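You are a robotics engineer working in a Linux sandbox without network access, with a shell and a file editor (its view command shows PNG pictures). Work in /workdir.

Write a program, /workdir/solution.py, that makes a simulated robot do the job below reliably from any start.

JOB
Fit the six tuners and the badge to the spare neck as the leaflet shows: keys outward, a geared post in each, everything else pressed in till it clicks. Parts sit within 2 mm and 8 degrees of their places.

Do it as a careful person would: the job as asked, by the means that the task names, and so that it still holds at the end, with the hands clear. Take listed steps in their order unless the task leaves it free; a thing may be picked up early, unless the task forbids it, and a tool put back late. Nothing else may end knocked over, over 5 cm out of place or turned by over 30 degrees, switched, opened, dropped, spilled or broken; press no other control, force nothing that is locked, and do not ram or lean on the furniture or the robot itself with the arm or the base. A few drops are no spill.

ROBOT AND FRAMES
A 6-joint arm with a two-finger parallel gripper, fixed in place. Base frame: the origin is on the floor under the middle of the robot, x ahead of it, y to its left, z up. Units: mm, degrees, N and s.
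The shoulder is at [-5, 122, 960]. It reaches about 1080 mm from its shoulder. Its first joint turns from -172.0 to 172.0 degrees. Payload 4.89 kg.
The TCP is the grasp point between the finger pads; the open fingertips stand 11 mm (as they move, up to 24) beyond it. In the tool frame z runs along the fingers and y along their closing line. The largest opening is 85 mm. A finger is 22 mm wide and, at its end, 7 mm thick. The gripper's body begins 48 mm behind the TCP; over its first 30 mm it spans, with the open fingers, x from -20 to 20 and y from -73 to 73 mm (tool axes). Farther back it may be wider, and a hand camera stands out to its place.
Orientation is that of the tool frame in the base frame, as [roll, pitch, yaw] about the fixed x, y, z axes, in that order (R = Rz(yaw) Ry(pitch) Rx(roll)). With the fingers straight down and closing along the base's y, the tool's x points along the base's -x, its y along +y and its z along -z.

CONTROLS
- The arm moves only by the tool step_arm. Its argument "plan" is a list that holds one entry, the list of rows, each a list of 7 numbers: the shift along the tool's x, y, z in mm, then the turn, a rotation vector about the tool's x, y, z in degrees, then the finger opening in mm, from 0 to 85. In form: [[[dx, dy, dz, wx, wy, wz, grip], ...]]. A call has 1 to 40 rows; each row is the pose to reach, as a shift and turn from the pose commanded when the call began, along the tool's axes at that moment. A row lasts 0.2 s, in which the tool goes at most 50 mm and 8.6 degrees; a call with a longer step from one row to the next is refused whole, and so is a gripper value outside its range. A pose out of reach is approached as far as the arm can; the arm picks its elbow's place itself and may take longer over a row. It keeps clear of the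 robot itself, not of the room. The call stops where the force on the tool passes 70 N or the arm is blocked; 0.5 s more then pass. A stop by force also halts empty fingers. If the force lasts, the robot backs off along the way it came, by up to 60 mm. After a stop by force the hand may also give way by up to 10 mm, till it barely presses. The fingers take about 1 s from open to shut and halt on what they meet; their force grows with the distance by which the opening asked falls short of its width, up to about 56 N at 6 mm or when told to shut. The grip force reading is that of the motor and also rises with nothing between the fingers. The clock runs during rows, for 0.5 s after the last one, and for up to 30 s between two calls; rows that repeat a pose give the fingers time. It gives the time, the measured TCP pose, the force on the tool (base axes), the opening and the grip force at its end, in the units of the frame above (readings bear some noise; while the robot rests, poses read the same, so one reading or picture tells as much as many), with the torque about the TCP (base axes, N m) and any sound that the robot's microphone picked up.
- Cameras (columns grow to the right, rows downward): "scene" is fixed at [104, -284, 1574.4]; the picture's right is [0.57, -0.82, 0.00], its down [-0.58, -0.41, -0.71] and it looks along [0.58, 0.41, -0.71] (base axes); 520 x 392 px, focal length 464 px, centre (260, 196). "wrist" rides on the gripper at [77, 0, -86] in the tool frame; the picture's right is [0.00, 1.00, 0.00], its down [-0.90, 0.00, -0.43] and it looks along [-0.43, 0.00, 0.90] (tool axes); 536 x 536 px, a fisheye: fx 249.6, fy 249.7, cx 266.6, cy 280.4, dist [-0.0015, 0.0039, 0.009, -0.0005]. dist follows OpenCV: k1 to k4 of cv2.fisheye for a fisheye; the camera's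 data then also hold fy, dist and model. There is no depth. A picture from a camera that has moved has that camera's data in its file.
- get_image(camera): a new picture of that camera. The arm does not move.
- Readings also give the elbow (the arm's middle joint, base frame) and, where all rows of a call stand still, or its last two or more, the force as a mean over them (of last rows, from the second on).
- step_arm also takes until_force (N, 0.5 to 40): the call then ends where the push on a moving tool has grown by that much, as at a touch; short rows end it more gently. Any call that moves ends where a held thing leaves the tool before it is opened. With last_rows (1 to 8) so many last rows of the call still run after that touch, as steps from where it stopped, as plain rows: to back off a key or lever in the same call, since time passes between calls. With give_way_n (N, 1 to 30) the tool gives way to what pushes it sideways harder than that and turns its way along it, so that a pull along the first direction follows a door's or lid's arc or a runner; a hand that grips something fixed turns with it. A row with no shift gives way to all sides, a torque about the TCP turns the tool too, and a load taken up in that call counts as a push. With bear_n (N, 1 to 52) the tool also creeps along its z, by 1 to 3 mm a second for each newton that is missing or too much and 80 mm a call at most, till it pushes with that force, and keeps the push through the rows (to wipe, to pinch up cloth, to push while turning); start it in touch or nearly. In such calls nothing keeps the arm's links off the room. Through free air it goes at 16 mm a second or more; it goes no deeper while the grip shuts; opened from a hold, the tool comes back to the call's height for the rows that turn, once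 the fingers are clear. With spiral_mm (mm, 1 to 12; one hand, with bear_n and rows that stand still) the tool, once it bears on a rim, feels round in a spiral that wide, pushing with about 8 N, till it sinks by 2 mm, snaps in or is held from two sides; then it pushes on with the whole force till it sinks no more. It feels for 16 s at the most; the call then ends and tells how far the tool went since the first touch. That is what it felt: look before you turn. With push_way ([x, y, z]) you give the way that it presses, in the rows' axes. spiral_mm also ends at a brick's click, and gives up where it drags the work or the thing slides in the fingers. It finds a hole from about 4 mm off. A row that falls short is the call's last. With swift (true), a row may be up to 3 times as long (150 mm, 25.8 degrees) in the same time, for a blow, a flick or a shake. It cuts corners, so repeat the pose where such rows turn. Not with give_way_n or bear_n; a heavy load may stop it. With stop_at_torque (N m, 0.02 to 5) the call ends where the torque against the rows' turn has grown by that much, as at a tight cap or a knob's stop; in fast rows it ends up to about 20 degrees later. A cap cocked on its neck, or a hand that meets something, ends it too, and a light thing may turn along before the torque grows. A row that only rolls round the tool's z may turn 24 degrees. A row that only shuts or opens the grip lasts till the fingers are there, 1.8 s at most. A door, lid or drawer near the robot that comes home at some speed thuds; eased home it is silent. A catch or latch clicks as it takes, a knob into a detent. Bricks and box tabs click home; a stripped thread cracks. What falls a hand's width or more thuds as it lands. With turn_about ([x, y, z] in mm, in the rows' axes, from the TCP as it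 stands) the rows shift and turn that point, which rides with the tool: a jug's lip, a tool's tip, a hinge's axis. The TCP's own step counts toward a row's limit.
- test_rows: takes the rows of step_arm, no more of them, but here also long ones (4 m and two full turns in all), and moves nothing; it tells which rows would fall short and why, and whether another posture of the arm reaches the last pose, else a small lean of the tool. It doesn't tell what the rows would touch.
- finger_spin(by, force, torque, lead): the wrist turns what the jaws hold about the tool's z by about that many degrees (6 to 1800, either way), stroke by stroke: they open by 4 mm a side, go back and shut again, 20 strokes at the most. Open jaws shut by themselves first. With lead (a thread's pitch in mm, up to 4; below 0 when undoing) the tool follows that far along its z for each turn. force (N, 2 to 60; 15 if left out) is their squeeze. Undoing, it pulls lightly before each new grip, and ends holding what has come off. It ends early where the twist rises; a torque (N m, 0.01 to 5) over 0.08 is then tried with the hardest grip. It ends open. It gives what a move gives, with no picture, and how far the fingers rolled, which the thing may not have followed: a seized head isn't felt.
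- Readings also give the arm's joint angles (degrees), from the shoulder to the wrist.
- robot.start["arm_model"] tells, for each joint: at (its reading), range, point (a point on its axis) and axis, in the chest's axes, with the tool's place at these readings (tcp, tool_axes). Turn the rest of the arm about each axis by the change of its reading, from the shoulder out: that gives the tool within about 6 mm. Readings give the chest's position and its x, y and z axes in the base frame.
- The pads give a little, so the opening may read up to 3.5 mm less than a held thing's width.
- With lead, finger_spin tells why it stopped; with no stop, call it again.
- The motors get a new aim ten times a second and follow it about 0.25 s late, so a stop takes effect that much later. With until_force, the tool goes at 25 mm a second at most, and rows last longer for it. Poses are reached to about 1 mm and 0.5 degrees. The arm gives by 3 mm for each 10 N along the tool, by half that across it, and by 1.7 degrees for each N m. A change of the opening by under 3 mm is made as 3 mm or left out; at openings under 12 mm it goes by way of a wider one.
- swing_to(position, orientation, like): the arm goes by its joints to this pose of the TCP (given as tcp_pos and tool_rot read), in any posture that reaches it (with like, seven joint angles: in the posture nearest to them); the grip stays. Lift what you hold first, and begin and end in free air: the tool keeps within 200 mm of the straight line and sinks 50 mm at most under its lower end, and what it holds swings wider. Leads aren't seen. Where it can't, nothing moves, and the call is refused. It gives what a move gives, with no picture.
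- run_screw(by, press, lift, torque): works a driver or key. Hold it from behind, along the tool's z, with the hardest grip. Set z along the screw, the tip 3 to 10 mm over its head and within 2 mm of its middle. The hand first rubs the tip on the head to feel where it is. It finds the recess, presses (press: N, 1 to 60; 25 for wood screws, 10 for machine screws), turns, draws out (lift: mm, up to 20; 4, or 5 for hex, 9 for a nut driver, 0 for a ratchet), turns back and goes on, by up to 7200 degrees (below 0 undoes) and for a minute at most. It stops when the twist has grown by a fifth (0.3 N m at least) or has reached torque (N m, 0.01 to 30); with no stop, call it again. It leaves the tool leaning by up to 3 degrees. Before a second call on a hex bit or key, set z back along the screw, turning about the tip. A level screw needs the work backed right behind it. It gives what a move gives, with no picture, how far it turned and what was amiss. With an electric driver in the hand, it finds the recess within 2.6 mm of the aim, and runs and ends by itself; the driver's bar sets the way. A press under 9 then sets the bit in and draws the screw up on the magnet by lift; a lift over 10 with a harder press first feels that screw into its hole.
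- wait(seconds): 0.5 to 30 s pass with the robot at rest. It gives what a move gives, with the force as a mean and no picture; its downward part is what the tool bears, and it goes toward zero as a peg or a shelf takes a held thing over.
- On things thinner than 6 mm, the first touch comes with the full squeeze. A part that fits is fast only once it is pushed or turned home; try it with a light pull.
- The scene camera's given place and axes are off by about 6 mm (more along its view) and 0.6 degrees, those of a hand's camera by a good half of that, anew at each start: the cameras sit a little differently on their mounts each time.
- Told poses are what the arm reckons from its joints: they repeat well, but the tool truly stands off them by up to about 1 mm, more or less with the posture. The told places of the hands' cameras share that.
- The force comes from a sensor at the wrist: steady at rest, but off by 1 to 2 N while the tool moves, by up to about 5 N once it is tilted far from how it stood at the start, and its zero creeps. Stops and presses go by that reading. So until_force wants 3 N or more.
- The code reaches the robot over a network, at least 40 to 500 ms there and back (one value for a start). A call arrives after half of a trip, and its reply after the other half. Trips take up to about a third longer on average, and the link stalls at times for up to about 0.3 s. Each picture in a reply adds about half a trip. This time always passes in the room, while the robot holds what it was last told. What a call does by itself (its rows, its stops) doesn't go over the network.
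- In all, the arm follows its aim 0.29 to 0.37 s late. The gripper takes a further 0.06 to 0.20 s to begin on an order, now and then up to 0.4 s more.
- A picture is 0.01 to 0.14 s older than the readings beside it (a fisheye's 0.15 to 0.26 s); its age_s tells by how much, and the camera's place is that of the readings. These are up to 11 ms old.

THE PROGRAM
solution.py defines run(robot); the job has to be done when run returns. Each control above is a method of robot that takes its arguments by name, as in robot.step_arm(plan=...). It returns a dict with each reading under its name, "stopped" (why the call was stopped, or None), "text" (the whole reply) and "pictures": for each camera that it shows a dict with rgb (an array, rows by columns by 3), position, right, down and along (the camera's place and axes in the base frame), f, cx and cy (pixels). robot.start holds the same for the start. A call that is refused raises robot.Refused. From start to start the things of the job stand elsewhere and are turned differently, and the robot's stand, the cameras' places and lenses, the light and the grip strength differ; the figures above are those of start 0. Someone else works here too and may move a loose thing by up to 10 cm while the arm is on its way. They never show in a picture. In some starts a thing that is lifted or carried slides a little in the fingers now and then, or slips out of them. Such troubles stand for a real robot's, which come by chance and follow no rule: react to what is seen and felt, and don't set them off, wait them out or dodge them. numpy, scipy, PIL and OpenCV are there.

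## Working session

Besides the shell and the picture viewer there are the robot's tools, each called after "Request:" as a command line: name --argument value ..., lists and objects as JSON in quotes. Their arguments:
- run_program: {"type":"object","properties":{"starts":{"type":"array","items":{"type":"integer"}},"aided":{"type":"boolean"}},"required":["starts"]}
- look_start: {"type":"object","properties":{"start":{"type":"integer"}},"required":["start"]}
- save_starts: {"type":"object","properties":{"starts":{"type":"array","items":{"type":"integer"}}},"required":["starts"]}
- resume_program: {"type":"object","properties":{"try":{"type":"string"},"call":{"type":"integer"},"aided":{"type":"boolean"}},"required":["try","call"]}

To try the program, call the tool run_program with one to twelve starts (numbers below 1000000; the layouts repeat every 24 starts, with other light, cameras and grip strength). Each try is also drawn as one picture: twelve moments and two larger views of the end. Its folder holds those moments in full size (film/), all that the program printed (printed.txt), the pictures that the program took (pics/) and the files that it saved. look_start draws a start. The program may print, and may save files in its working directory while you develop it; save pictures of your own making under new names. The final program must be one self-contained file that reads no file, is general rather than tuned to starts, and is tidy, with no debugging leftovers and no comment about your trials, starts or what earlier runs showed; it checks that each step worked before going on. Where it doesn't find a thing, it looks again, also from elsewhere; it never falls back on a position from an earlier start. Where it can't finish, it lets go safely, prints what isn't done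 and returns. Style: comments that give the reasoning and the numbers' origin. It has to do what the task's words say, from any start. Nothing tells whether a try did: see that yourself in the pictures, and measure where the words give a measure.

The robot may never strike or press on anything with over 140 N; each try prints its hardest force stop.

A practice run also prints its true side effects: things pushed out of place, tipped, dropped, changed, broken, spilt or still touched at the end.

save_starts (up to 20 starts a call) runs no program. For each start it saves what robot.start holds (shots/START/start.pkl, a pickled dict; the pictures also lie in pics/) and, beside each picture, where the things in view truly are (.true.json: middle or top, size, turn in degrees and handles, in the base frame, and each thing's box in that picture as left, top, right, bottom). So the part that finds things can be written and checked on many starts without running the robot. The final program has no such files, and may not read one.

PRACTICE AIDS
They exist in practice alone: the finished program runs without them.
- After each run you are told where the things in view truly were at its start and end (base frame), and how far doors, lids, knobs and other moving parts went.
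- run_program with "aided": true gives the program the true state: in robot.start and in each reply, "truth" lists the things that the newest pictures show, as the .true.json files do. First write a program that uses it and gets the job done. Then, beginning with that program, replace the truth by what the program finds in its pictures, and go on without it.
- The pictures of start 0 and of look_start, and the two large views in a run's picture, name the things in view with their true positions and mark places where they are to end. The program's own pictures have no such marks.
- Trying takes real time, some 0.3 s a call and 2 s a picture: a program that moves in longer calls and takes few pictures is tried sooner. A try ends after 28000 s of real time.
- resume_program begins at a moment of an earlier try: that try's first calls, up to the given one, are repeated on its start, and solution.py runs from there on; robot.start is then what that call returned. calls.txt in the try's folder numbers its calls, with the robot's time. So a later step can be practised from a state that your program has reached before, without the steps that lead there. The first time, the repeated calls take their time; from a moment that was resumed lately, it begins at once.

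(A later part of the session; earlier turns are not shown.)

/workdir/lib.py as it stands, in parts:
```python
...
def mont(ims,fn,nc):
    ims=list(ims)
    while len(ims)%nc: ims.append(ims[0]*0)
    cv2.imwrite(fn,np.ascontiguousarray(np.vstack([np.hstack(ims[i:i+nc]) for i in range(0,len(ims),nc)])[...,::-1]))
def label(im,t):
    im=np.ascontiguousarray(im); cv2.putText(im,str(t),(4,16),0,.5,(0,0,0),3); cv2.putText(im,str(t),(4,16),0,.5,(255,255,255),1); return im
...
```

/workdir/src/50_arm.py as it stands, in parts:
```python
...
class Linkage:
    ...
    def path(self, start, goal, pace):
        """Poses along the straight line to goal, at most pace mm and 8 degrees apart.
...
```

View /workdir/v/a.png

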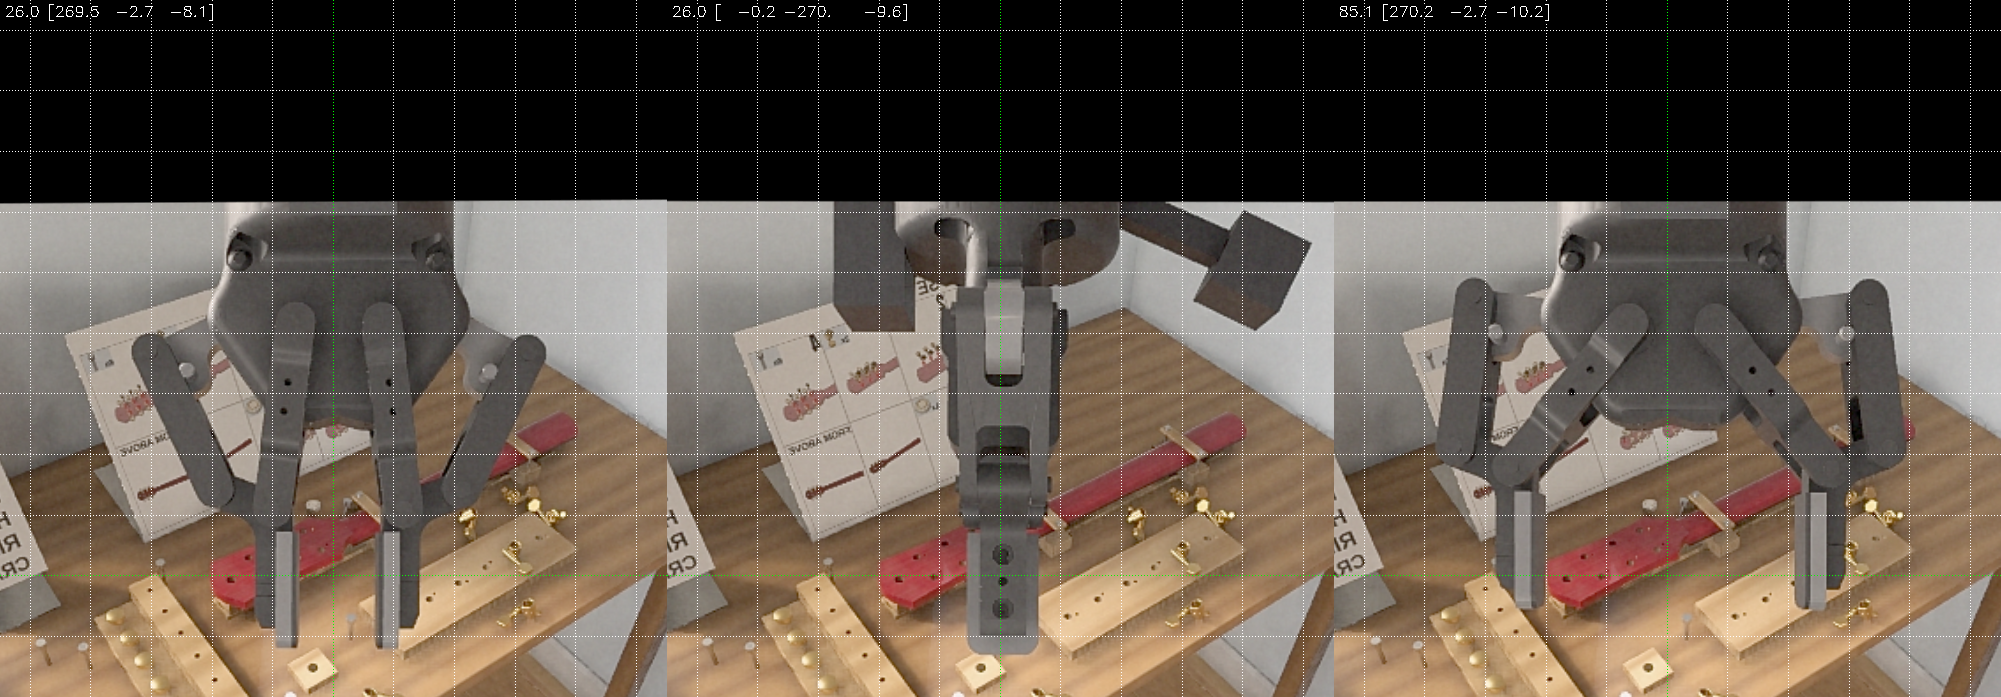

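```bash
cd /workdir; ls; cat src/10_base.py; cat src/30_view.py
```

```text
D.pkl
D2.pkl
H.pkl
__pycache__
cal0.py
dev_survey.py
dev_x.py
exp0.py
fit0.py
fit1.py
fit2.py
geo.py
lib.py
mount0a.npy
mount0b.npy
pics
runs
shots
solution.py
src
start0
t_neck.py
v
import itertools

import cv2
import numpy as np
from scipy import ndimage, sparse
from scipy.spatial import ConvexHull
from scipy.spatial.transform import Rotation

EX, EY, EZ = np.eye(3)


# ---------------------------------------------------------------- geometry
# Poses are 4 x 4 matrices; most helpers also take stacks of them.

def unit(v):
    v = np.asarray(v, float)
    return v / np.maximum(np.linalg.norm(v, axis=-1, keepdims=True), 1e-12)


def turn(vector):
    """Rotation matrix of a rotation vector in degrees."""
    return Rotation.from_rotvec(vector, degrees=True).as_matrix()


def turn_of(matrix):
    return Rotation.from_matrix(matrix).as_rotvec(degrees=True)


def angle(a, b):
    return np.degrees(np.arccos(np.clip((unit(a) * unit(b)).sum(-1), -1, 1)))


def swing(a, b):
    """The least rotation that takes direction a to direction b."""
    axis = np.cross(a, b)
    if np.linalg.norm(axis) < 1e-9:
        axis = np.cross(a, EX if abs(a[0]) < 0.5 else EY)
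    return turn(unit(axis) * angle(a, b))


def pose(place=(0, 0, 0), axes=np.eye(3)):
    place, axes = np.asarray(place, float), np.asarray(axes, float)
    out = np.zeros(np.broadcast_shapes(place.shape[:-1], axes.shape[:-2]) + (4, 4))
    out[..., :3, :3], out[..., :3, 3], out[..., 3, 3] = axes, place, 1
    return out


def flat_pose(x, y, z, yaw=0.0):
    return pose((x, y, z), turn(EZ * yaw))


def yaw_of(frame):
    return np.degrees(np.arctan2(frame[1, 0], frame[0, 0]))


def inverse(frame):
    axes = np.swapaxes(frame[..., :3, :3], -1, -2)
    return pose(-(axes @ frame[..., :3, 3:])[..., 0], axes)


def carry(frame, points):
    """Points given in a frame (or in each of a stack of frames), as seen from outside."""
    points = np.asarray(points, float)
    if frame.ndim == 2:
        return points @ frame[:3, :3].T + frame[:3, 3]
    return points @ np.swapaxes(frame[..., :3, :3], -1, -2) + frame[..., None, :3, 3]


def shifted(frame, by):
    out = frame.copy()
    out[..., :3, 3] += by
    return out


def nudged(frame, step):
    """The frame shifted by step[:3] (mm) and turned about its origin by step[3:] (degrees)."""
    return pose(frame[:3, 3] + step[:3], turn(step[3:]) @ frame[:3, :3])


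def tool_pose(place, yaw=0.0, tilt=0.0):
    """Fingers down, the camera behind them as seen along yaw, the tips swung ahead by tilt."""
    return pose(place, turn(EZ * yaw) @ turn(-EY * tilt) @ np.diag([-1.0, 1.0, -1.0]))


def lattice(*axes):
    return np.stack(np.meshgrid(*axes, indexing="ij"), -1).reshape(-1, len(axes)).astype(float)


# ---------------------------------------------------------------- pictures

def sample(image, pixels):
    """Bilinear values of an image at an array of (column, row) places; 0 outside."""
    flat = np.asarray(pixels, np.float32).reshape(-1, 2)
    count = len(flat)
    # cv2.remap wants a map of under 32767 on each side.
    width = 4096 if count > 4096 else max(count, 1)
    grid = np.zeros((max(-(-count // width), 1) * width, 2), np.float32)
    grid[:count] = flat
    values = cv2.remap(image, grid.reshape(-1, width, 2), None, cv2.INTER_LINEAR)
    return values.reshape((-1,) + image.shape[2:])[:count].reshape(np.shape(pixels)[:-1] + image.shape[2:])


class View:
    """One picture, with its camera's pose (x right, y down, z along the view)."""

    def __init__(self, picture, camera=None, tool=None, opening=85.0):
        self.rgb = np.asarray(picture["rgb"])[..., :3]
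        self.focal = np.array([picture["f"], picture.get("fy", picture["f"])], float)
        self.centre = np.array([picture["cx"], picture["cy"]], float)
        self.dist = np.array(picture["dist"]) if picture.get("model") == "fisheye" else None
        self.camera = told_camera(picture) if camera is None else camera
        self.tool, self.opening = tool, opening
        # Logarithms make contrasts the same in sun and in shade; the offset
        # keeps the grain of dark pixels from looking like edges.
        self.log = cv2.GaussianBlur(np.log(self.rgb.astype(np.float32) + 20), (0, 0), 0.7)

    @property
    def eye(self):
        return self.camera[:3, 3]

    def project(self, points, camera=None):
        camera = self.camera if camera is None else camera
        local = (np.asarray(points, float) - camera[:3, 3]) @ camera[:3, :3]
        if self.dist is None:
            scale = 1 / np.maximum(local[..., 2], 1e-3)
        else:
            radius = np.maximum(np.hypot(local[..., 0], local[..., 1]), 1e-9)
            theta = np.minimum(np.arctan2(radius, local[..., 2]), 1.8)
            scale = theta * np.polyval([*self.dist[::-1], 1], theta ** 2) / radius
        return self.centre + self.focal * local[..., :2] * scale[..., None]

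    def redness(self):
        """Crimson is well over 0, gold under 0, wood and grey near 0, in warm or cold light."""
        return self.log[..., 0] - 2 * self.log[..., 1] + self.log[..., 2]


def told_camera(picture):
    axes = np.array([picture["right"], picture["down"], picture["along"]], float).T
    return pose(picture["position"], Rotation.from_matrix(axes).as_matrix())
```

```bash
cd /workdir; cat src/50_arm.py; cat lib.py; cat dev_survey.py
```

```text
# ---------------------------------------------------------------- the arm

class Linkage:
    """Closed-form inverse kinematics, with the lengths read from the robot's own model."""

    def __init__(self, start):
        model = start["arm_model"]
        chest = pose(start["chest position"], np.array(start["chest axes"], float).T)
        turning = [i for i, axis in enumerate(model["axis"]) if np.any(axis)]
        base, shoulder, elbow, wrist1, wrist2, _ = carry(chest, np.array(model["point"])[turning])
        across = chest[:3, :3] @ model["axis"][turning[1]]
        tcp = carry(chest, model["tcp"])
        along = chest[:3, :3] @ model["tool_axes"][2]
        self.base = np.array([base[0], base[1], shoulder[2]])
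        self.upper = np.linalg.norm(np.cross(elbow - shoulder, across))
        self.fore = np.linalg.norm(np.cross(wrist1 - elbow, across))
        self.side = (wrist2 - base) @ across
        self.hand = (tcp - wrist2) @ along
        self.link = np.linalg.norm(tcp - self.hand * along - wrist2)
        self.limits = np.array(model["range"], float)[turning]

    def wrist(self, place, along):
        """The wrist's centre, the first joint's angle, and the shoulder's and fifth joint's axes."""
        centre = place - self.hand * along
        offset = centre - self.base
        first = np.arctan2(offset[..., 1], offset[..., 0]) - np.arcsin(
            np.clip(self.side / np.hypot(offset[..., 0], offset[..., 1]), -1, 1))
        across = np.stack([-np.sin(first), np.cos(first), 0 * first], -1)
        return centre, first, across, unit(np.cross(along, across))

    def solve(self, tools):
        """Joint angles (elbow up), whether they are in range, and points along the links."""
        x, along = tools[..., :3, 0], tools[..., :3, 2]
        centre, first, across, fifth = self.wrist(tools[..., :3, 3], along)
        out = np.cross(across, EZ)
        wrist2 = centre - self.link * fifth
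        ahead, up = ((wrist2 - self.base) * out).sum(-1), wrist2[..., 2] - self.base[2]
        bend = np.arccos(np.clip((ahead ** 2 + up ** 2 - self.upper ** 2 - self.fore ** 2)
                                 / (2 * self.upper * self.fore), -1, 1))
        lean = np.arctan2(ahead, up) - np.arctan2(self.fore * np.sin(bend),
                                                  self.upper + self.fore * np.cos(bend))
        fourth = lean + bend + np.arctan2(fifth[..., 2], (fifth * out).sum(-1))
        roll = np.arctan2((np.cross(x, fifth) * along).sum(-1), -(x * fifth).sum(-1))
        joints = np.degrees(np.stack(
            [first, lean, bend, fourth, np.radians(angle(along, across)), roll], -1))
        # Spare travel for corrections; a nearly straight elbow or wrist cannot follow them.
        fine = ((joints > self.limits[:, 0] + 6) & (joints < self.limits[:, 1] - 6)).all(-1)
        fine &= (joints[..., 2] > 16) & (abs(joints[..., 4] - 90) < 65)
        elbow = self.base + self.upper * (np.sin(lean)[..., None] * out + np.cos(lean)[..., None] * EZ)
        wrist1 = wrist2 - self.side * across
        links = np.stack([centre, centre - 35 * along, centre + 50 * along, wrist2, wrist2 - 35 * fifth,
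                          wrist1, wrist1 - 25 * across]
                         + [wrist1 + (elbow - wrist1) * k for k in (0.2, 0.4, 0.6, 0.8, 1.0)], -2)
        return joints, fine, links

    def path(self, start, goal, pace):
        """Poses along the straight line to goal, at most pace mm and 8 degrees apart.

        The last joint's angle is interpolated, so the hand never tries to turn through its stop.
        """
        rolls = [self.solve(tool)[0][5] for tool in (start, goal)]
        tilt = turn_of(swing(start[:3, 2], goal[:3, 2]))
        count = max(int(np.ceil(np.linalg.norm(goal[:3, 3] - start[:3, 3]) / pace)), 1)
        while True:
            share = np.arange(count + 1)[:, None] / count
            place = start[:3, 3] + share * (goal[:3, 3] - start[:3, 3])
            along = turn(share * tilt) @ start[:3, 2]
            fifth = self.wrist(place, along)[3]
            roll = np.radians(rolls[0] + share * (rolls[1] - rolls[0]))
            x = -fifth * np.cos(roll) - np.cross(along, fifth) * np.sin(roll)
            tools = pose(place, np.stack([x, np.cross(along, x), along], -1))
            steps = turn_of((inverse(tools[:-1]) @ tools[1:])[:, :3, :3])
            if np.linalg.norm(steps, axis=1).max() <= 8:
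                return tools[1:]
            count += 1


class Arm:
    """The robot's controls in terms of base-frame poses."""

    def __init__(self, robot):
        self.robot = robot
        self.linkage = Linkage(robot.start)
        self.reading = robot.start
        self.aim = self.tool
        self.opening = float(np.clip(self.width, 0, 85))
        self.mount = inverse(self.tool) @ told_camera(robot.start["pictures"]["wrist"])
        self.snaps = 0

    @property
    def tool(self):
        return pose(self.reading["tcp_pos"],
                    Rotation.from_euler("xyz", self.reading["tool_rot"], degrees=True).as_matrix())

    @property
    def width(self):
        return self.reading["grip_width"]

    def send(self, tools, **options):
        """One call through these poses. Returns why it stopped early, or None."""
        steps = inverse(self.aim) @ np.asarray(tools)
        rows = np.c_[steps[:, :3, 3], turn_of(steps[:, :3, :3]), np.full(len(steps), self.opening)]
        self.reading = self.robot.step_arm(plan=[rows.tolist()], **options)
        self.snaps += any(line.startswith("heard") and ("snap" in line or "click" in line)
                          for line in self.reading["text"].splitlines())
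        stopped = self.reading["stopped"]
        # Rows count from the commanded pose, which is not told. After a stop it is near the
        # measured one; else drawing it half way there averages out the 0.5 mm of scatter.
        place = self.tool[:3, 3]
        if not (stopped or options):
            place = (place + tools[-1][:3, 3]) / 2
        self.aim = pose(place, self.tool[:3, :3])
        return stopped

    def move(self, *goals, pace=40.0):
        """Go through the goals on straight lines. Returns why it stopped early, or None."""
        tools, start = [], self.aim
        for goal in goals:
            tools.extend(self.linkage.path(start, goal, pace))
            start = goal
        # The arm lags by up to 0.37 s; with the repeated row it is at rest for a picture.
        tools.append(tools[-1])
        while tools:
            # A rotation vector is only clear under half a turn.
            turns = np.linalg.norm(turn_of(self.aim[:3, :3].T @ np.array(tools)[:40, :3, :3]), axis=1)
            count = int(np.argmax(turns > 165)) or len(turns)
            stopped = self.send(tools[:count])
            if stopped:
                return stopped
            tools = tools[count:]
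        return None

    def grip(self, opening):
        self.opening = float(opening)
        return self.send([self.aim] * 2)

    def look(self):
        picture = self.robot.get_image(camera="wrist")["pictures"]["wrist"]
        return View(picture, self.tool @ self.mount, self.tool, self.width)
import glob,pickle,time,json,sys
for _f in sorted(glob.glob('/workdir/src/*.py')): exec(compile(open(_f).read(),_f,'exec'))
np.set_printoptions(precision=1,suppress=True,linewidth=170)
def mont(ims,fn,nc):
    ims=list(ims)
    while len(ims)%nc: ims.append(ims[0]*0)
    cv2.imwrite(fn,np.ascontiguousarray(np.vstack([np.hstack(ims[i:i+nc]) for i in range(0,len(ims),nc)])[...,::-1]))
def label(im,t):
    im=np.ascontiguousarray(im); cv2.putText(im,str(t),(4,16),0,.5,(0,0,0),3); cv2.putText(im,str(t),(4,16),0,.5,(255,255,255),1); return im
def plane(v,F,a,b,res,grid=None):
    """picture on the xy plane of frame F; columns: a range along x, rows: b range along y"""
    G=lattice(np.arange(*b,res),np.arange(*a,res),[0])[:,[1,0,2]].reshape(len(np.arange(*b,res)),-1,3)
    im=sample(v.rgb,v.project(carry(F,G)))
    if grid:
        for x in np.arange(np.ceil(a[0]/grid)*grid,a[1],grid): im[::3,int((x-a[0])/res)]=(0,255,0) if x==0 else 255
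        for y in np.arange(np.ceil(b[0]/grid)*grid,b[1],grid): im[int((y-b[0])/res),::3]=(0,255,0) if y==0 else 255
    return im

import pickle
def run(robot):
    arm=Arm(robot); log=[]
    s=min(range(24),key=lambda s:np.linalg.norm(np.array(pickle.load(open(f'/workdir/shots/{s}/start.pkl','rb'))['tcp_pos'])-robot.start['tcp_pos']))
    h=pickle.load(open('/workdir/H.pkl','rb'))[s]; F=flat_pose(h[0],h[1],0,h[2]); print('layout',s)
    def shot(name,cam,yaw,tilt):
        T=F@tool_pose((0,0,0),yaw,tilt); T[:3,3]=carry(F,cam)-T[:3,:3]@arm.mount[:3,3]
        if not arm.linkage.solve(T)[1]: print('unreachable',name,cam); return
        st=arm.move(T)
        if st: print(name,st)
        r=robot.get_image(camera='wrist'); log.append((name,r['pictures']['wrist'],arm.tool,arm.width,r.get('truth')))
    shot('high',(-120,60,1060),0,0)
    for yaw,tilt,z in ((0,0,950),(60,22,915),(75,0,935),(140,0,935),(0,-12,960),(-140,0,935),(-75,0,935),(-60,22,915),(0,25,905)):
        b=45+tilt*1.5
        shot('cal',(-b*np.cos(np.radians(yaw)),-15-b*np.sin(np.radians(yaw)),z),yaw,tilt)
    vs=np.arange(-330,500,135)
    for u,tilt,order in ((-110,0,vs[::-1]),(-240,0,vs),(20,10,vs[::-1])):
        for v in order: shot('sur',(u,v,950),0,tilt)
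    pickle.dump(log,open('log.pkl','wb'))
```

```bash
cd /workdir; cat fit0.py; cat cal0.py; cat t_neck.py
```

```text
from geo import *
from cal0 import cam
np.set_printoptions(precision=2,suppress=True,linewidth=150)
def unit(v): return v/np.linalg.norm(v,axis=-1,keepdims=True)
class View:
    def __init__(s,p):
        s.p=p; s.eye=np.array(p['position']); im=cv2.GaussianBlur(np.log(p['rgb'].astype(np.float32)+25),(0,0),.7)
        s.gx=cv2.Sobel(im,-1,1,0,ksize=1)/2; s.gy=cv2.Sobel(im,-1,0,1,ksize=1)/2
    def project(s,X): return proj(s.p,X)
    def search(s,uv,n,r):
        st=np.arange(-r,r+.01,.25); q=(uv[:,None]+st[None,:,None]*n[:,None]).astype(np.float32)
        gx=cv2.remap(s.gx,q[...,0],q[...,1],cv2.INTER_CUBIC); gy=cv2.remap(s.gy,q[...,0],q[...,1],cv2.INTER_CUBIC)
        a=((gx*n[:,0,None,None]+gy*n[:,1,None,None])**2).sum(2); b=((gx*n[:,1,None,None]-gy*n[:,0,None,None])**2).sum(2)
        e=np.sqrt(np.maximum(a-b,0)); pk=np.zeros_like(e,bool); pk[:,1:-1]=(e[:,1:-1]>=e[:,2:])&(e[:,1:-1]>e[:,:-2])
        w=pk*e/(e+.06)*np.exp(-.5*(st/r*1.3)**2); k=w.argmax(1); i=np.arange(len(k))
        return st[k],(pk*e/(e+.06))[i,k]
EX,EY,EZ=np.eye(3)
def circle(c,a,r,n):
    u=EX if abs(a[0])<.5 else EY; v=np.cross(a,u); t=np.arange(n)*2*np.pi/n
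    d=np.cos(t)[:,None]*u+np.sin(t)[:,None]*v
    return c+r*d,np.cross(a,d)
def build(D,hand):
    h=hand; A=lambda *x:np.array(x,float)
    cyl=[(A(0,0,0),EZ,D['H'],D['R'],36,8),(A(0,0,-D['sL']),EZ,D['sL'],D['sR'],14,5),
         (A(h*D['bx'],D['by0'],D['bz']),EY,D['by1']-D['by0'],D['bR'],12,14),(A(h*D['bx'],D['by1'],D['bz']),EY,D['ky0']-D['by1'],D['stR'],6,4),
         (A(h*D['tx'],D['ty'],D['tz0']),EZ,D['tz1']-D['tz0'],D['tR'],14,2),(A(h*D['tx'],D['ty'],-D['pL']),EZ,D['pL']+D['tz0'],D['pR'],6,4)]
    poly=np.array([[D['kw0'],D['ky0']],[D['kw1'],D['ky1']],[D['kw2'],D['ky2']],[-D['kw2'],D['ky2']],[-D['kw1'],D['ky1']],[-D['kw0'],D['ky0']]])+[h*D['bx'],0]
    return cyl,(poly,D['bz']-D['kt'],D['bz']+D['kt']),[(A(0,0,D['H']),EZ,D['Ri'],28)]
def inside(m,X,tol=.15):
    cyl,prism,_=m; o=np.zeros(X.shape[:-1],bool)
    for c,a,L,r,_,_ in cyl:
        d=X-c; t=d@a; o|=(t>tol)&(t<L-tol)&((d*d).sum(-1)-t*t<(r-tol)**2)
    if prism:
        poly,z0,z1=prism; e=np.roll(poly,-1,0)-poly; n=unit(np.c_[e[:,1],-e[:,0]])
        o|=((X[...,:2]@n.T-(n*poly).sum(1)).max(-1)<-tol)&(X[...,2]>z0+tol)&(X[...,2]<z1-tol)
    return o
def contour(m,eye,vis=False):
    cyl,prism,circ=m; P=[];T=[]
    for c,a,L,r,n,nl in cyl:
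        for t in (0,L): p,tt=circle(c+a*t,a,r,n); P.append(p);T.append(tt)
        d=eye-c; d=d-a*(d@a); k=min(r/np.linalg.norm(d),.99); d=unit(d)
        for sg in (1,-1):
            P.append(c+r*(k*d+sg*np.sqrt(1-k*k)*np.cross(a,d))+((np.arange(nl)+.5)/nl*L)[:,None]*a); T.append(np.tile(a,(nl,1)))
    for c,a,r,n in circ: p,tt=circle(c,a,r,n); P.append(p);T.append(tt)
    if prism:
        poly,z0,z1=prism
        for a,b in zip(poly,np.roll(poly,-1,0)):
            for z in (z0,z1):
                P.append(np.c_[a+(b-a)*np.linspace(.15,.85,6)[:,None],np.full(6,z)]); T.append(np.tile(np.r_[unit(b-a),0],(6,1)))
    P=np.vstack(P);T=np.vstack(T)
    if not vis: return P,T
    d=unit(eye-P); v=~inside(m,P[:,None]+d[:,None]*np.r_[.5:6:.5,6:50:1.5][None,:,None]).any(1)
    return P,T,v
def pose(x): return Rot.from_rotvec(x[:3],degrees=True).as_matrix(),x[3:6]
def solve(D,free,insts,ranges,build=build,zmin=None):
    for r in ranges:
        nP=len(free)+6*len(insts); JJ=[];RRs=[];W=[]
        for ii,I in enumerate(insts):
            def uvs(Dd,x,v,full=False):
                R,t=pose(x); m=build(Dd,I['hand']); o=contour(m,R.T@(v.eye-t),full); X=o[0]@R.T+t
                if full: return v.project(X),v.project(X+.05*o[1]@R.T),o[2]&(X[:,2]>I.get('floor',0))
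                return v.project(X)
            for v in I['views']:
                uv,uv2,vis=uvs(D,I['x'],v,True); t=unit(uv2-uv); n=np.c_[t[:,1],-t[:,0]]
                s,w=v.search(uv[vis],n[vis],r); J=np.zeros((vis.sum(),nP))
                for k,f in enumerate(free): J[:,k]=((uvs({**D,f:D[f]+.01},I['x'],v)-uv)*n).sum(1)[vis]/.01
                for k in range(6): J[:,len(free)+6*ii+k]=((uvs(D,I['x']+np.eye(6)[k]*.01,v)-uv)*n).sum(1)[vis]/.01
                JJ.append(J);RRs.append(s);W.append(w/(1+(s/(.4*r))**2))
        J=np.vstack(JJ);s=np.concatenate(RRs);w=np.concatenate(W)
        d=np.linalg.solve(J.T@(J*w[:,None])+np.eye(nP)*2,J.T@(w*s))
        for k,f in enumerate(free): D[f]+=d[k]
        for ii,I in enumerate(insts): I['x']=I['x']+d[len(free)+6*ii:][:6]
    print('rms',np.sqrt((w*s*s).sum()/w.sum()),w.mean())
def draw(D,I,v,h=80,sz=440,build=build):
    R,t=pose(I['x']); P,T,vis=contour(build(D,I['hand']),R.T@(v.eye-t),True); X=P[vis]@R.T+t; uv=v.project(X[X[:,2]>I.get('floor',0)]); c=(uv.min(0)+uv.max(0))/2
    k=sz/(2*h); im=cv2.warpAffine(v.p['rgb'],np.array([[k,0,sz/2-k*c[0]],[0,k,sz/2-k*c[1]]]),(sz,sz),flags=cv2.INTER_CUBIC)
    for q in (uv-c)*k+sz/2: cv2.circle(im,(int(round(q[0])),int(round(q[1]))),1,(0,60,255),-1)
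    return im
L=pickle.load(open('runs/005_start0/log.pkl','rb')); mt=np.load('mount0a.npy')
VV={n:View(cam(r['pictures']['wrist'],l,mt)) for n,r,l in L}
if __name__=='__main__':
    D=dict(R=9.3,H=16,Ri=7.2,sR=4.5,sL=9,bx=-11.5,bz=8,bR=3.6,by0=-6,by1=19,stR=2,ky0=25,ky1=35,ky2=43,kw0=4,kw1=10.5,kw2=7.5,kt=3,tx=12,ty=-4,tR=3.5,tz0=0,tz1=2.5,pR=1.5,pL=5)
    I=dict(hand=1,x=np.array([0,0,90,610,375,757.]),floor=756.5,views=[v for n,v in VV.items() if n.startswith('tray')])
    ims=[]
    for z in (773,768,759):
      for n in ('tray_0_12','tray_120_12','tray_-120_12'):
        im=rectify(VV[n].p,560,630,340,410,z,.15)
        for k in range(0,467,67): im[k,::3]=255; im[::3,k]=255
        cv2.putText(im,f'{n} {z}',(5,20),0,.6,(255,255,255),2); ims.append(im)
    mont(ims,'v/a.png',3)
from geo import *
from scipy.optimize import least_squares
from scipy.ndimage import map_coordinates, gaussian_filter
np.set_printoptions(precision=2,suppress=True,linewidth=150)
L=pickle.load(open('runs/005_start0/log.pkl','rb'))
V=[(r['pictures']['wrist'],l) for n,r,l in L if n.startswith('head')]
M0=np.array([[0,1,0],[-.9026,0,-.4305],[-.4305,0,.9026]]); M0=Rot.from_matrix(M0).as_matrix()
def cam(p,l,x,mode='a'):
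    q=dict(p)
    if mode=='a':
        R=Rot.from_euler('xyz',l['tool_rot'],degrees=True).as_matrix()
        A=Rot.from_rotvec(x[3:6],degrees=True).as_matrix()@M0@R.T
        q['position']=np.array(l['tcp_pos'])+R@(np.array([77,0,-86])+x[:3])
    else:
        A0=Rot.from_matrix(np.array([p['right'],p['down'],p['along']])).as_matrix(); R=A0.T@M0
        A=Rot.from_rotvec(x[3:6],degrees=True).as_matrix()@A0
        q['position']=p['position']+R@x[:3]
    q['right'],q['down'],q['along']=A
    return q
if __name__=='__main__':
  H=np.array([[789,143],[789,96],[789,47.5],[742,143],[742,96],[742,47.5],[765.5,5]],float)
  obs=[]
  for vi,(p,l) in enumerate(V):
    res=.25; im=rectify(p,715,845,-30,230,778,res).astype(np.float32)
    red=(im[...,0]-im[...,1])/(im.sum(2)+20)*2+np.log(im[...,0]+5)*.5
    yy,xx=np.mgrid[-30:31,-30:31]*res; rr=np.hypot(xx,yy)
    def K(r): 
        a=((rr<r)&(rr>r-1.5)).astype(np.float32); b=((rr>r)&(rr<r+1.5)).astype(np.float32); return b/b.sum()-a/a.sum()
    S=cv2.filter2D(red,-1,K(5.3)); S7=cv2.filter2D(red,-1,K(6.5))
    best=max(((sum(S[int((845-h[0]-dx)/res),int((230-h[1]-dy)/res)] for h in H[:6]),dx,dy) for dx in np.arange(-12,12,.5) for dy in np.arange(-12,16,.5)))
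    for hi,h in enumerate(H):
        s=S if hi<6 else S7
        i,j=int((845-h[0]-best[1])/res),int((230-h[1]-best[2])/res); w=s[i-10:i+11,j-10:j+11]; a,b=np.unravel_index(w.argmax(),w.shape); i+=a-10;j+=b-10
        di=.5*(s[i-1,j]-s[i+1,j])/(s[i-1,j]-2*s[i,j]+s[i+1,j]); dj=.5*(s[i,j-1]-s[i,j+1])/(s[i,j-1]-2*s[i,j]+s[i,j+1])
        if s[i,j]>.15: obs.append((vi,hi,proj(p,[845-(i+di)*res,230-(j+dj)*res,778])))
  for mode in 'ab':
    def f(x):
        C=[cam(p,l,x,mode) for p,l in V]; P=x[6:].reshape(-1,3)
        return np.concatenate([proj(C[v],P[h])-uv for v,h,uv in obs])
    r=least_squares(f,np.r_[np.zeros(6),np.c_[H,np.full(7,778)].ravel()],loss='soft_l1',f_scale=.3)
    print(mode,len(obs),r.x[:6],np.median(abs(r.fun)),r.fun.std()); print(r.x[6:].reshape(-1,3))
    print([np.round(np.mean([e for (v,h,_),e in zip(obs,r.fun.reshape(-1,2)) if v==k],0),2).tolist() for k in range(len(V))])
    np.save(f'mount0{mode}.npy',r.x[:6])
  for s in range(24):
    st=pickle.load(open(f'shots/{s}/start.pkl','rb')); p=st['pictures']['wrist']; R=Rot.from_euler('xyz',st['tool_rot'],degrees=True).as_matrix()
    print((R.T@(p['position']-st['tcp_pos'])).round(1),p['cx'],p['cy'],p['dist'][0],end='; ')
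import pickle,time
for f in ('10_base','30_view','50_arm'): exec(open(f'/workdir/src/{f}.py').read())
from geo import mont
np.set_printoptions(precision=1,suppress=True,linewidth=150)
HEAD=[(0,-103),(25,-98),(43,-80),(39,0),(41,62),(22,95),(28,565)]
def find(views):
    res=5.; xs=np.arange(100,1300,res); ys=np.arange(-900,1100,res)
    G=lattice(xs,ys,[785]).reshape(len(xs),len(ys),3)
    red=np.max([np.clip((sample(v.redness(),v.project(G))-.25)/.35,0,1) for v in views],0).astype(np.float32)
    red=np.mean([np.clip((sample(v.redness(),v.project(G))-.25)/.35,0,1) for v in views],0).astype(np.float32)
    out=np.array(HEAD+[(-x,y) for x,y in HEAD[::-1]],float); best=(-1,)
    for yaw in np.arange(-90,90.1,2):
        P=out@turn(EZ*yaw)[:2,:2].T/res; lo=np.floor(P.min(0))-7; sz=(np.ceil(P.max(0)-lo)+8).astype(int)
        m=np.zeros(sz,np.uint8); cv2.fillPoly(m,[np.round((P-lo)[:,::-1]*16).astype(np.int32)],1,shift=4)
        ring=cv2.dilate(m,np.ones((11,11),np.uint8))-m
        k=(m/m.sum()-ring/ring.sum()).astype(np.float32)
        s=cv2.filter2D(red,-1,k,anchor=(int(-lo[1]),int(-lo[0])),borderType=cv2.BORDER_CONSTANT)
        i,j=np.unravel_index(s.argmax(),s.shape)
        if s[i,j]>best[0]: best=(float(s[i,j]),xs[i],ys[j],yaw)
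    return best,red
ims=[]
for s in range(24):
    st=pickle.load(open(f'shots/{s}/start.pkl','rb'))
    vs=[View(p) for p in st['pictures'].values()]
    b,red=find(vs); b1,_=find(vs[:1]); b2,_=find(vs[1:])
    L=Linkage(st); T=pose(st['tcp_pos'],Rotation.from_euler('xyz',st['tool_rot'],degrees=True).as_matrix())
    print(s,*[f'{x[0]:.2f} {np.array(x[1:])}' for x in (b,b1,b2)],L.solve(T)[0]-np.delete(st['joint angles'],2) if s<3 else '',np.array([L.upper,L.fore,L.side,L.hand,L.link,*L.base]) if s<3 else '')
```

```bash
cd /workdir; ls v runs; cat shots/0/pics/*scene*.true.json | head -60; cat > /tmp/a.py <<'E'
import sys; sys.path.insert(0,'/workdir')
from lib import *
L=pickle.load(open('runs/008_start0/log.pkl','rb'))
ims=[label(cv2.resize(p['rgb'],None,fx=.55,fy=.55,interpolation=cv2.INTER_AREA),f'{i} {n}') for i,(n,p,t,w,tr) in enumerate(L)]
mont(ims,'v/a.png',6)
print(len(L)); print(L[12][4])
E
python3 /tmp/a.py
```

```text
runs:
002_start1
004_start0
005_start0
006_start0
007_start0
008_start0
008_start1
008_start10
008_start11
008_start2
008_start3
008_start4
008_start5
008_start6
008_start7
008_start8
008_start9
009_start0

v:
a.png
b.png
m0.png
m1.png
m2.png
{"time_s": 0.0, "things": [{"name": "geared post", "centre": [572.0, -16.0, 762.0], "size": [13.0, 13.0, 45.0], "yaw": -177.0, "tilt": 0, "foot_top_z": [740.0, 785.0], "box": [280, 278, 287, 294]}, {"name": "geared post", "centre": [776.0, -184.0, 762.0], "size": [13.0, 13.0, 45.0], "yaw": -78.0, "tilt": 0, "foot_top_z": [740.0, 785.0], "box": [396, 250, 404, 265]}, {"name": "geared post", "centre": [628.0, 111.0, 762.0], "size": [13.0, 13.0, 45.0], "yaw": -118.0, "tilt": 0, "foot_top_z": [740.0, 785.0], "box": [246, 234, 252, 249]}, {"name": "geared post", "centre": [806.0, 229.0, 762.0], "size": [13.0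, 13.0, 45.0], "yaw": -117.0, "tilt": 15, "foot_top_z": [739.0, 786.0], "box": [248, 168, 254, 180]}, {"name": "geared post", "centre": [812.0, -224.0, 762.0], "size": [13.0, 13.0, 45.0], "yaw": 165.0, "tilt": 0, "foot_top_z": [740.0, 785.0], "box": [419, 247, 429, 263]}, {"name": "geared post", "centre": [850.0, -43.0, 762.0], "size": [13.0, 13.0, 45.0], "yaw": 156.0, "tilt": 0, "foot_top_z": [740.0, 785.0], "box": [353, 202, 360, 217]}, {"name": "treble tuner", "centre": [649.0, 482.0, 752.0], "size": [38.0, 52.0, 25.0], "yaw": -72.0, "tilt": 47, "foot_top_z": [726.0, 778.0], "box": [127, 169, 148, 185]}, {"name": "treble tuner", "centre": [695.0, 368.0, 752.0], "size": [38.0, 52.0, 25.0], "yaw": 150.0, "tilt": 47, "foot_top_z": [726.0, 778.0], "box": [177, 173, 187, 193]}, {"name": "treble tuner", "centre": [523.0, 82.0, 750.0], "size": [38.0, 52.0, 25.0], "yaw": 44.0, "tilt": 21, "foot_top_z": [728.0, 771.0], "box": [218, 276, 244, 289]}, {"name": "bass tuner", "centre": [593.0, 372.0, 762.0], "size": [38.0, 52.0, 25.0], "yaw": -90.0, "tilt": 2, "foot_top_z": [749.0, 776.0], "box": [146, 192, 163, 212]}, {"name": "bass tuner", "centre": [700.0, 478.0, 752.0], "size": [38.0, 52.0, 25.0], "yaw": 176.0, "tilt": 47, "foot_top_z": [726.0, 778.0], "box": [142, 162, 163, 173]}, {"name": "bass tuner", "centre": [526.0, 308.0, 750.0], "size": [38.0, 52.0, 25.0], "yaw": -4.0, "tilt": 21, "foot_top_z": [728.0, 771.0], "box": [141, 226, 166, 242]}, {"name": "tuner cap", "centre": [603.0, -127.0, 763.0], "size": [22.0, 22.0, 8.0], "yaw": -90.0, "tilt": 0, "foot_top_z": [759.0, 767.0], "box": [332, 297, 344, 309]}, {"name": "tuner cap", "centre": [646.0, -127.0, 763.0], "size": [22.0, 22.0, 8.0], "yaw": -90.0, "tilt": 0, "foot_top_z": [759.0, 767.0], "box": [342, 282, 354, 294]},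 {"name": "tuner cap", "centre": [689.0, -127.0, 763.0], "size": [22.0, 22.0, 8.0], "yaw": -90.0, "tilt": 0, "foot_top_z": [759.0, 767.0], "box": [352, 268, 363, 279]}, {"name": "tuner cap", "centre": [732.0, -127.0, 763.0], "size": [22.0, 22.0, 8.0], "yaw": -90.0, "tilt": 0, "foot_top_z": [759.0, 767.0], "box": [361, 255, 372, 265]}]}30
[{'name': 'geared post', 'centre': [572.0, -16.0, 762.0], 'size': [13.0, 13.0, 45.0], 'yaw': -177.0, 'tilt': 0, 'foot_top_z': [740.0, 785.0]}, {'name': 'geared post', 'centre': [776.0, -184.0, 762.0], 'size': [13.0, 13.0, 45.0], 'yaw': -78.0, 'tilt': 0, 'foot_top_z': [740.0, 785.0]}, {'name': 'geared post', 'centre': [628.0, 111.0, 762.0], 'size': [13.0, 13.0, 45.0], 'yaw': -118.0, 'tilt': 0, 'foot_top_z': [740.0, 785.0]}, {'name': 'geared post', 'centre': [806.0, 229.0, 762.0], 'size': [13.0, 13.0, 45.0], 'yaw': -117.0, 'tilt': 15, 'foot_top_z': [739.0, 786.0]}, {'name': 'geared post', 'centre': [812.0, -224.0, 762.0], 'size': [13.0, 13.0, 45.0], 'yaw': 165.0, 'tilt': 0, 'foot_top_z': [740.0, 785.0]}, {'name': 'geared post', 'centre': [850.0, -43.0, 762.0], 'size': [13.0, 13.0, 45.0], 'yaw': 156.0, 'tilt': 0, 'foot_top_z': [740.0, 785.0]}, {'name': 'treble tuner', 'centre': [649.0, 482.0, 752.0], 'size': [38.0, 52.0, 25.0], 'yaw': -72.0, 'tilt': 47, 'foot_top_z': [726.0, 778.0]}, {'name': 'treble tuner', 'centre': [695.0, 368.0, 752.0], 'size': [38.0, 52.0, 25.0], 'yaw': 150.0, 'tilt': 47, 'foot_top_z': [726.0, 778.0]}, {'name': 'treble tuner', 'centre': [523.0, 82.0, 750.0], 'size': [38.0, 52.0, 25.0], 'yaw': 44.0, 'tilt': 21, 'foot_top_z': [728.0, 771.0]}, {'name': 'bass tuner', 'centre': [593.0, 372.0, 762.0], 'size': [38.0, 52.0, 25.0], 'yaw': -90.0, 'tilt': 2, 'foot_top_z': [749.0, 776.0]}, {'name': 'bass tuner', 'centre': [700.0,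 478.0, 752.0], 'size': [38.0, 52.0, 25.0], 'yaw': 176.0, 'tilt': 47, 'foot_top_z': [726.0, 778.0]}, {'name': 'bass tuner', 'centre': [526.0, 308.0, 750.0], 'size': [38.0, 52.0, 25.0], 'yaw': -4.0, 'tilt': 21, 'foot_top_z': [728.0, 771.0]}, {'name': 'tuner cap', 'centre': [603.0, -127.0, 763.0], 'size': [22.0, 22.0, 8.0], 'yaw': -90.0, 'tilt': 0, 'foot_top_z': [759.0, 767.0]}, {'name': 'tuner cap', 'centre': [646.0, -127.0, 763.0], 'size': [22.0, 22.0, 8.0], 'yaw': -90.0, 'tilt': 0, 'foot_top_z': [759.0, 767.0]}, {'name': 'tuner cap', 'centre': [689.0, -127.0, 763.0], 'size': [22.0, 22.0, 8.0], 'yaw': -90.0, 'tilt': 0, 'foot_top_z': [759.0, 767.0]}, {'name': 'tuner cap', 'centre': [732.0, -127.0, 763.0], 'size': [22.0, 22.0, 8.0], 'yaw': -90.0, 'tilt': 0, 'foot_top_z': [759.0, 767.0]}]
```

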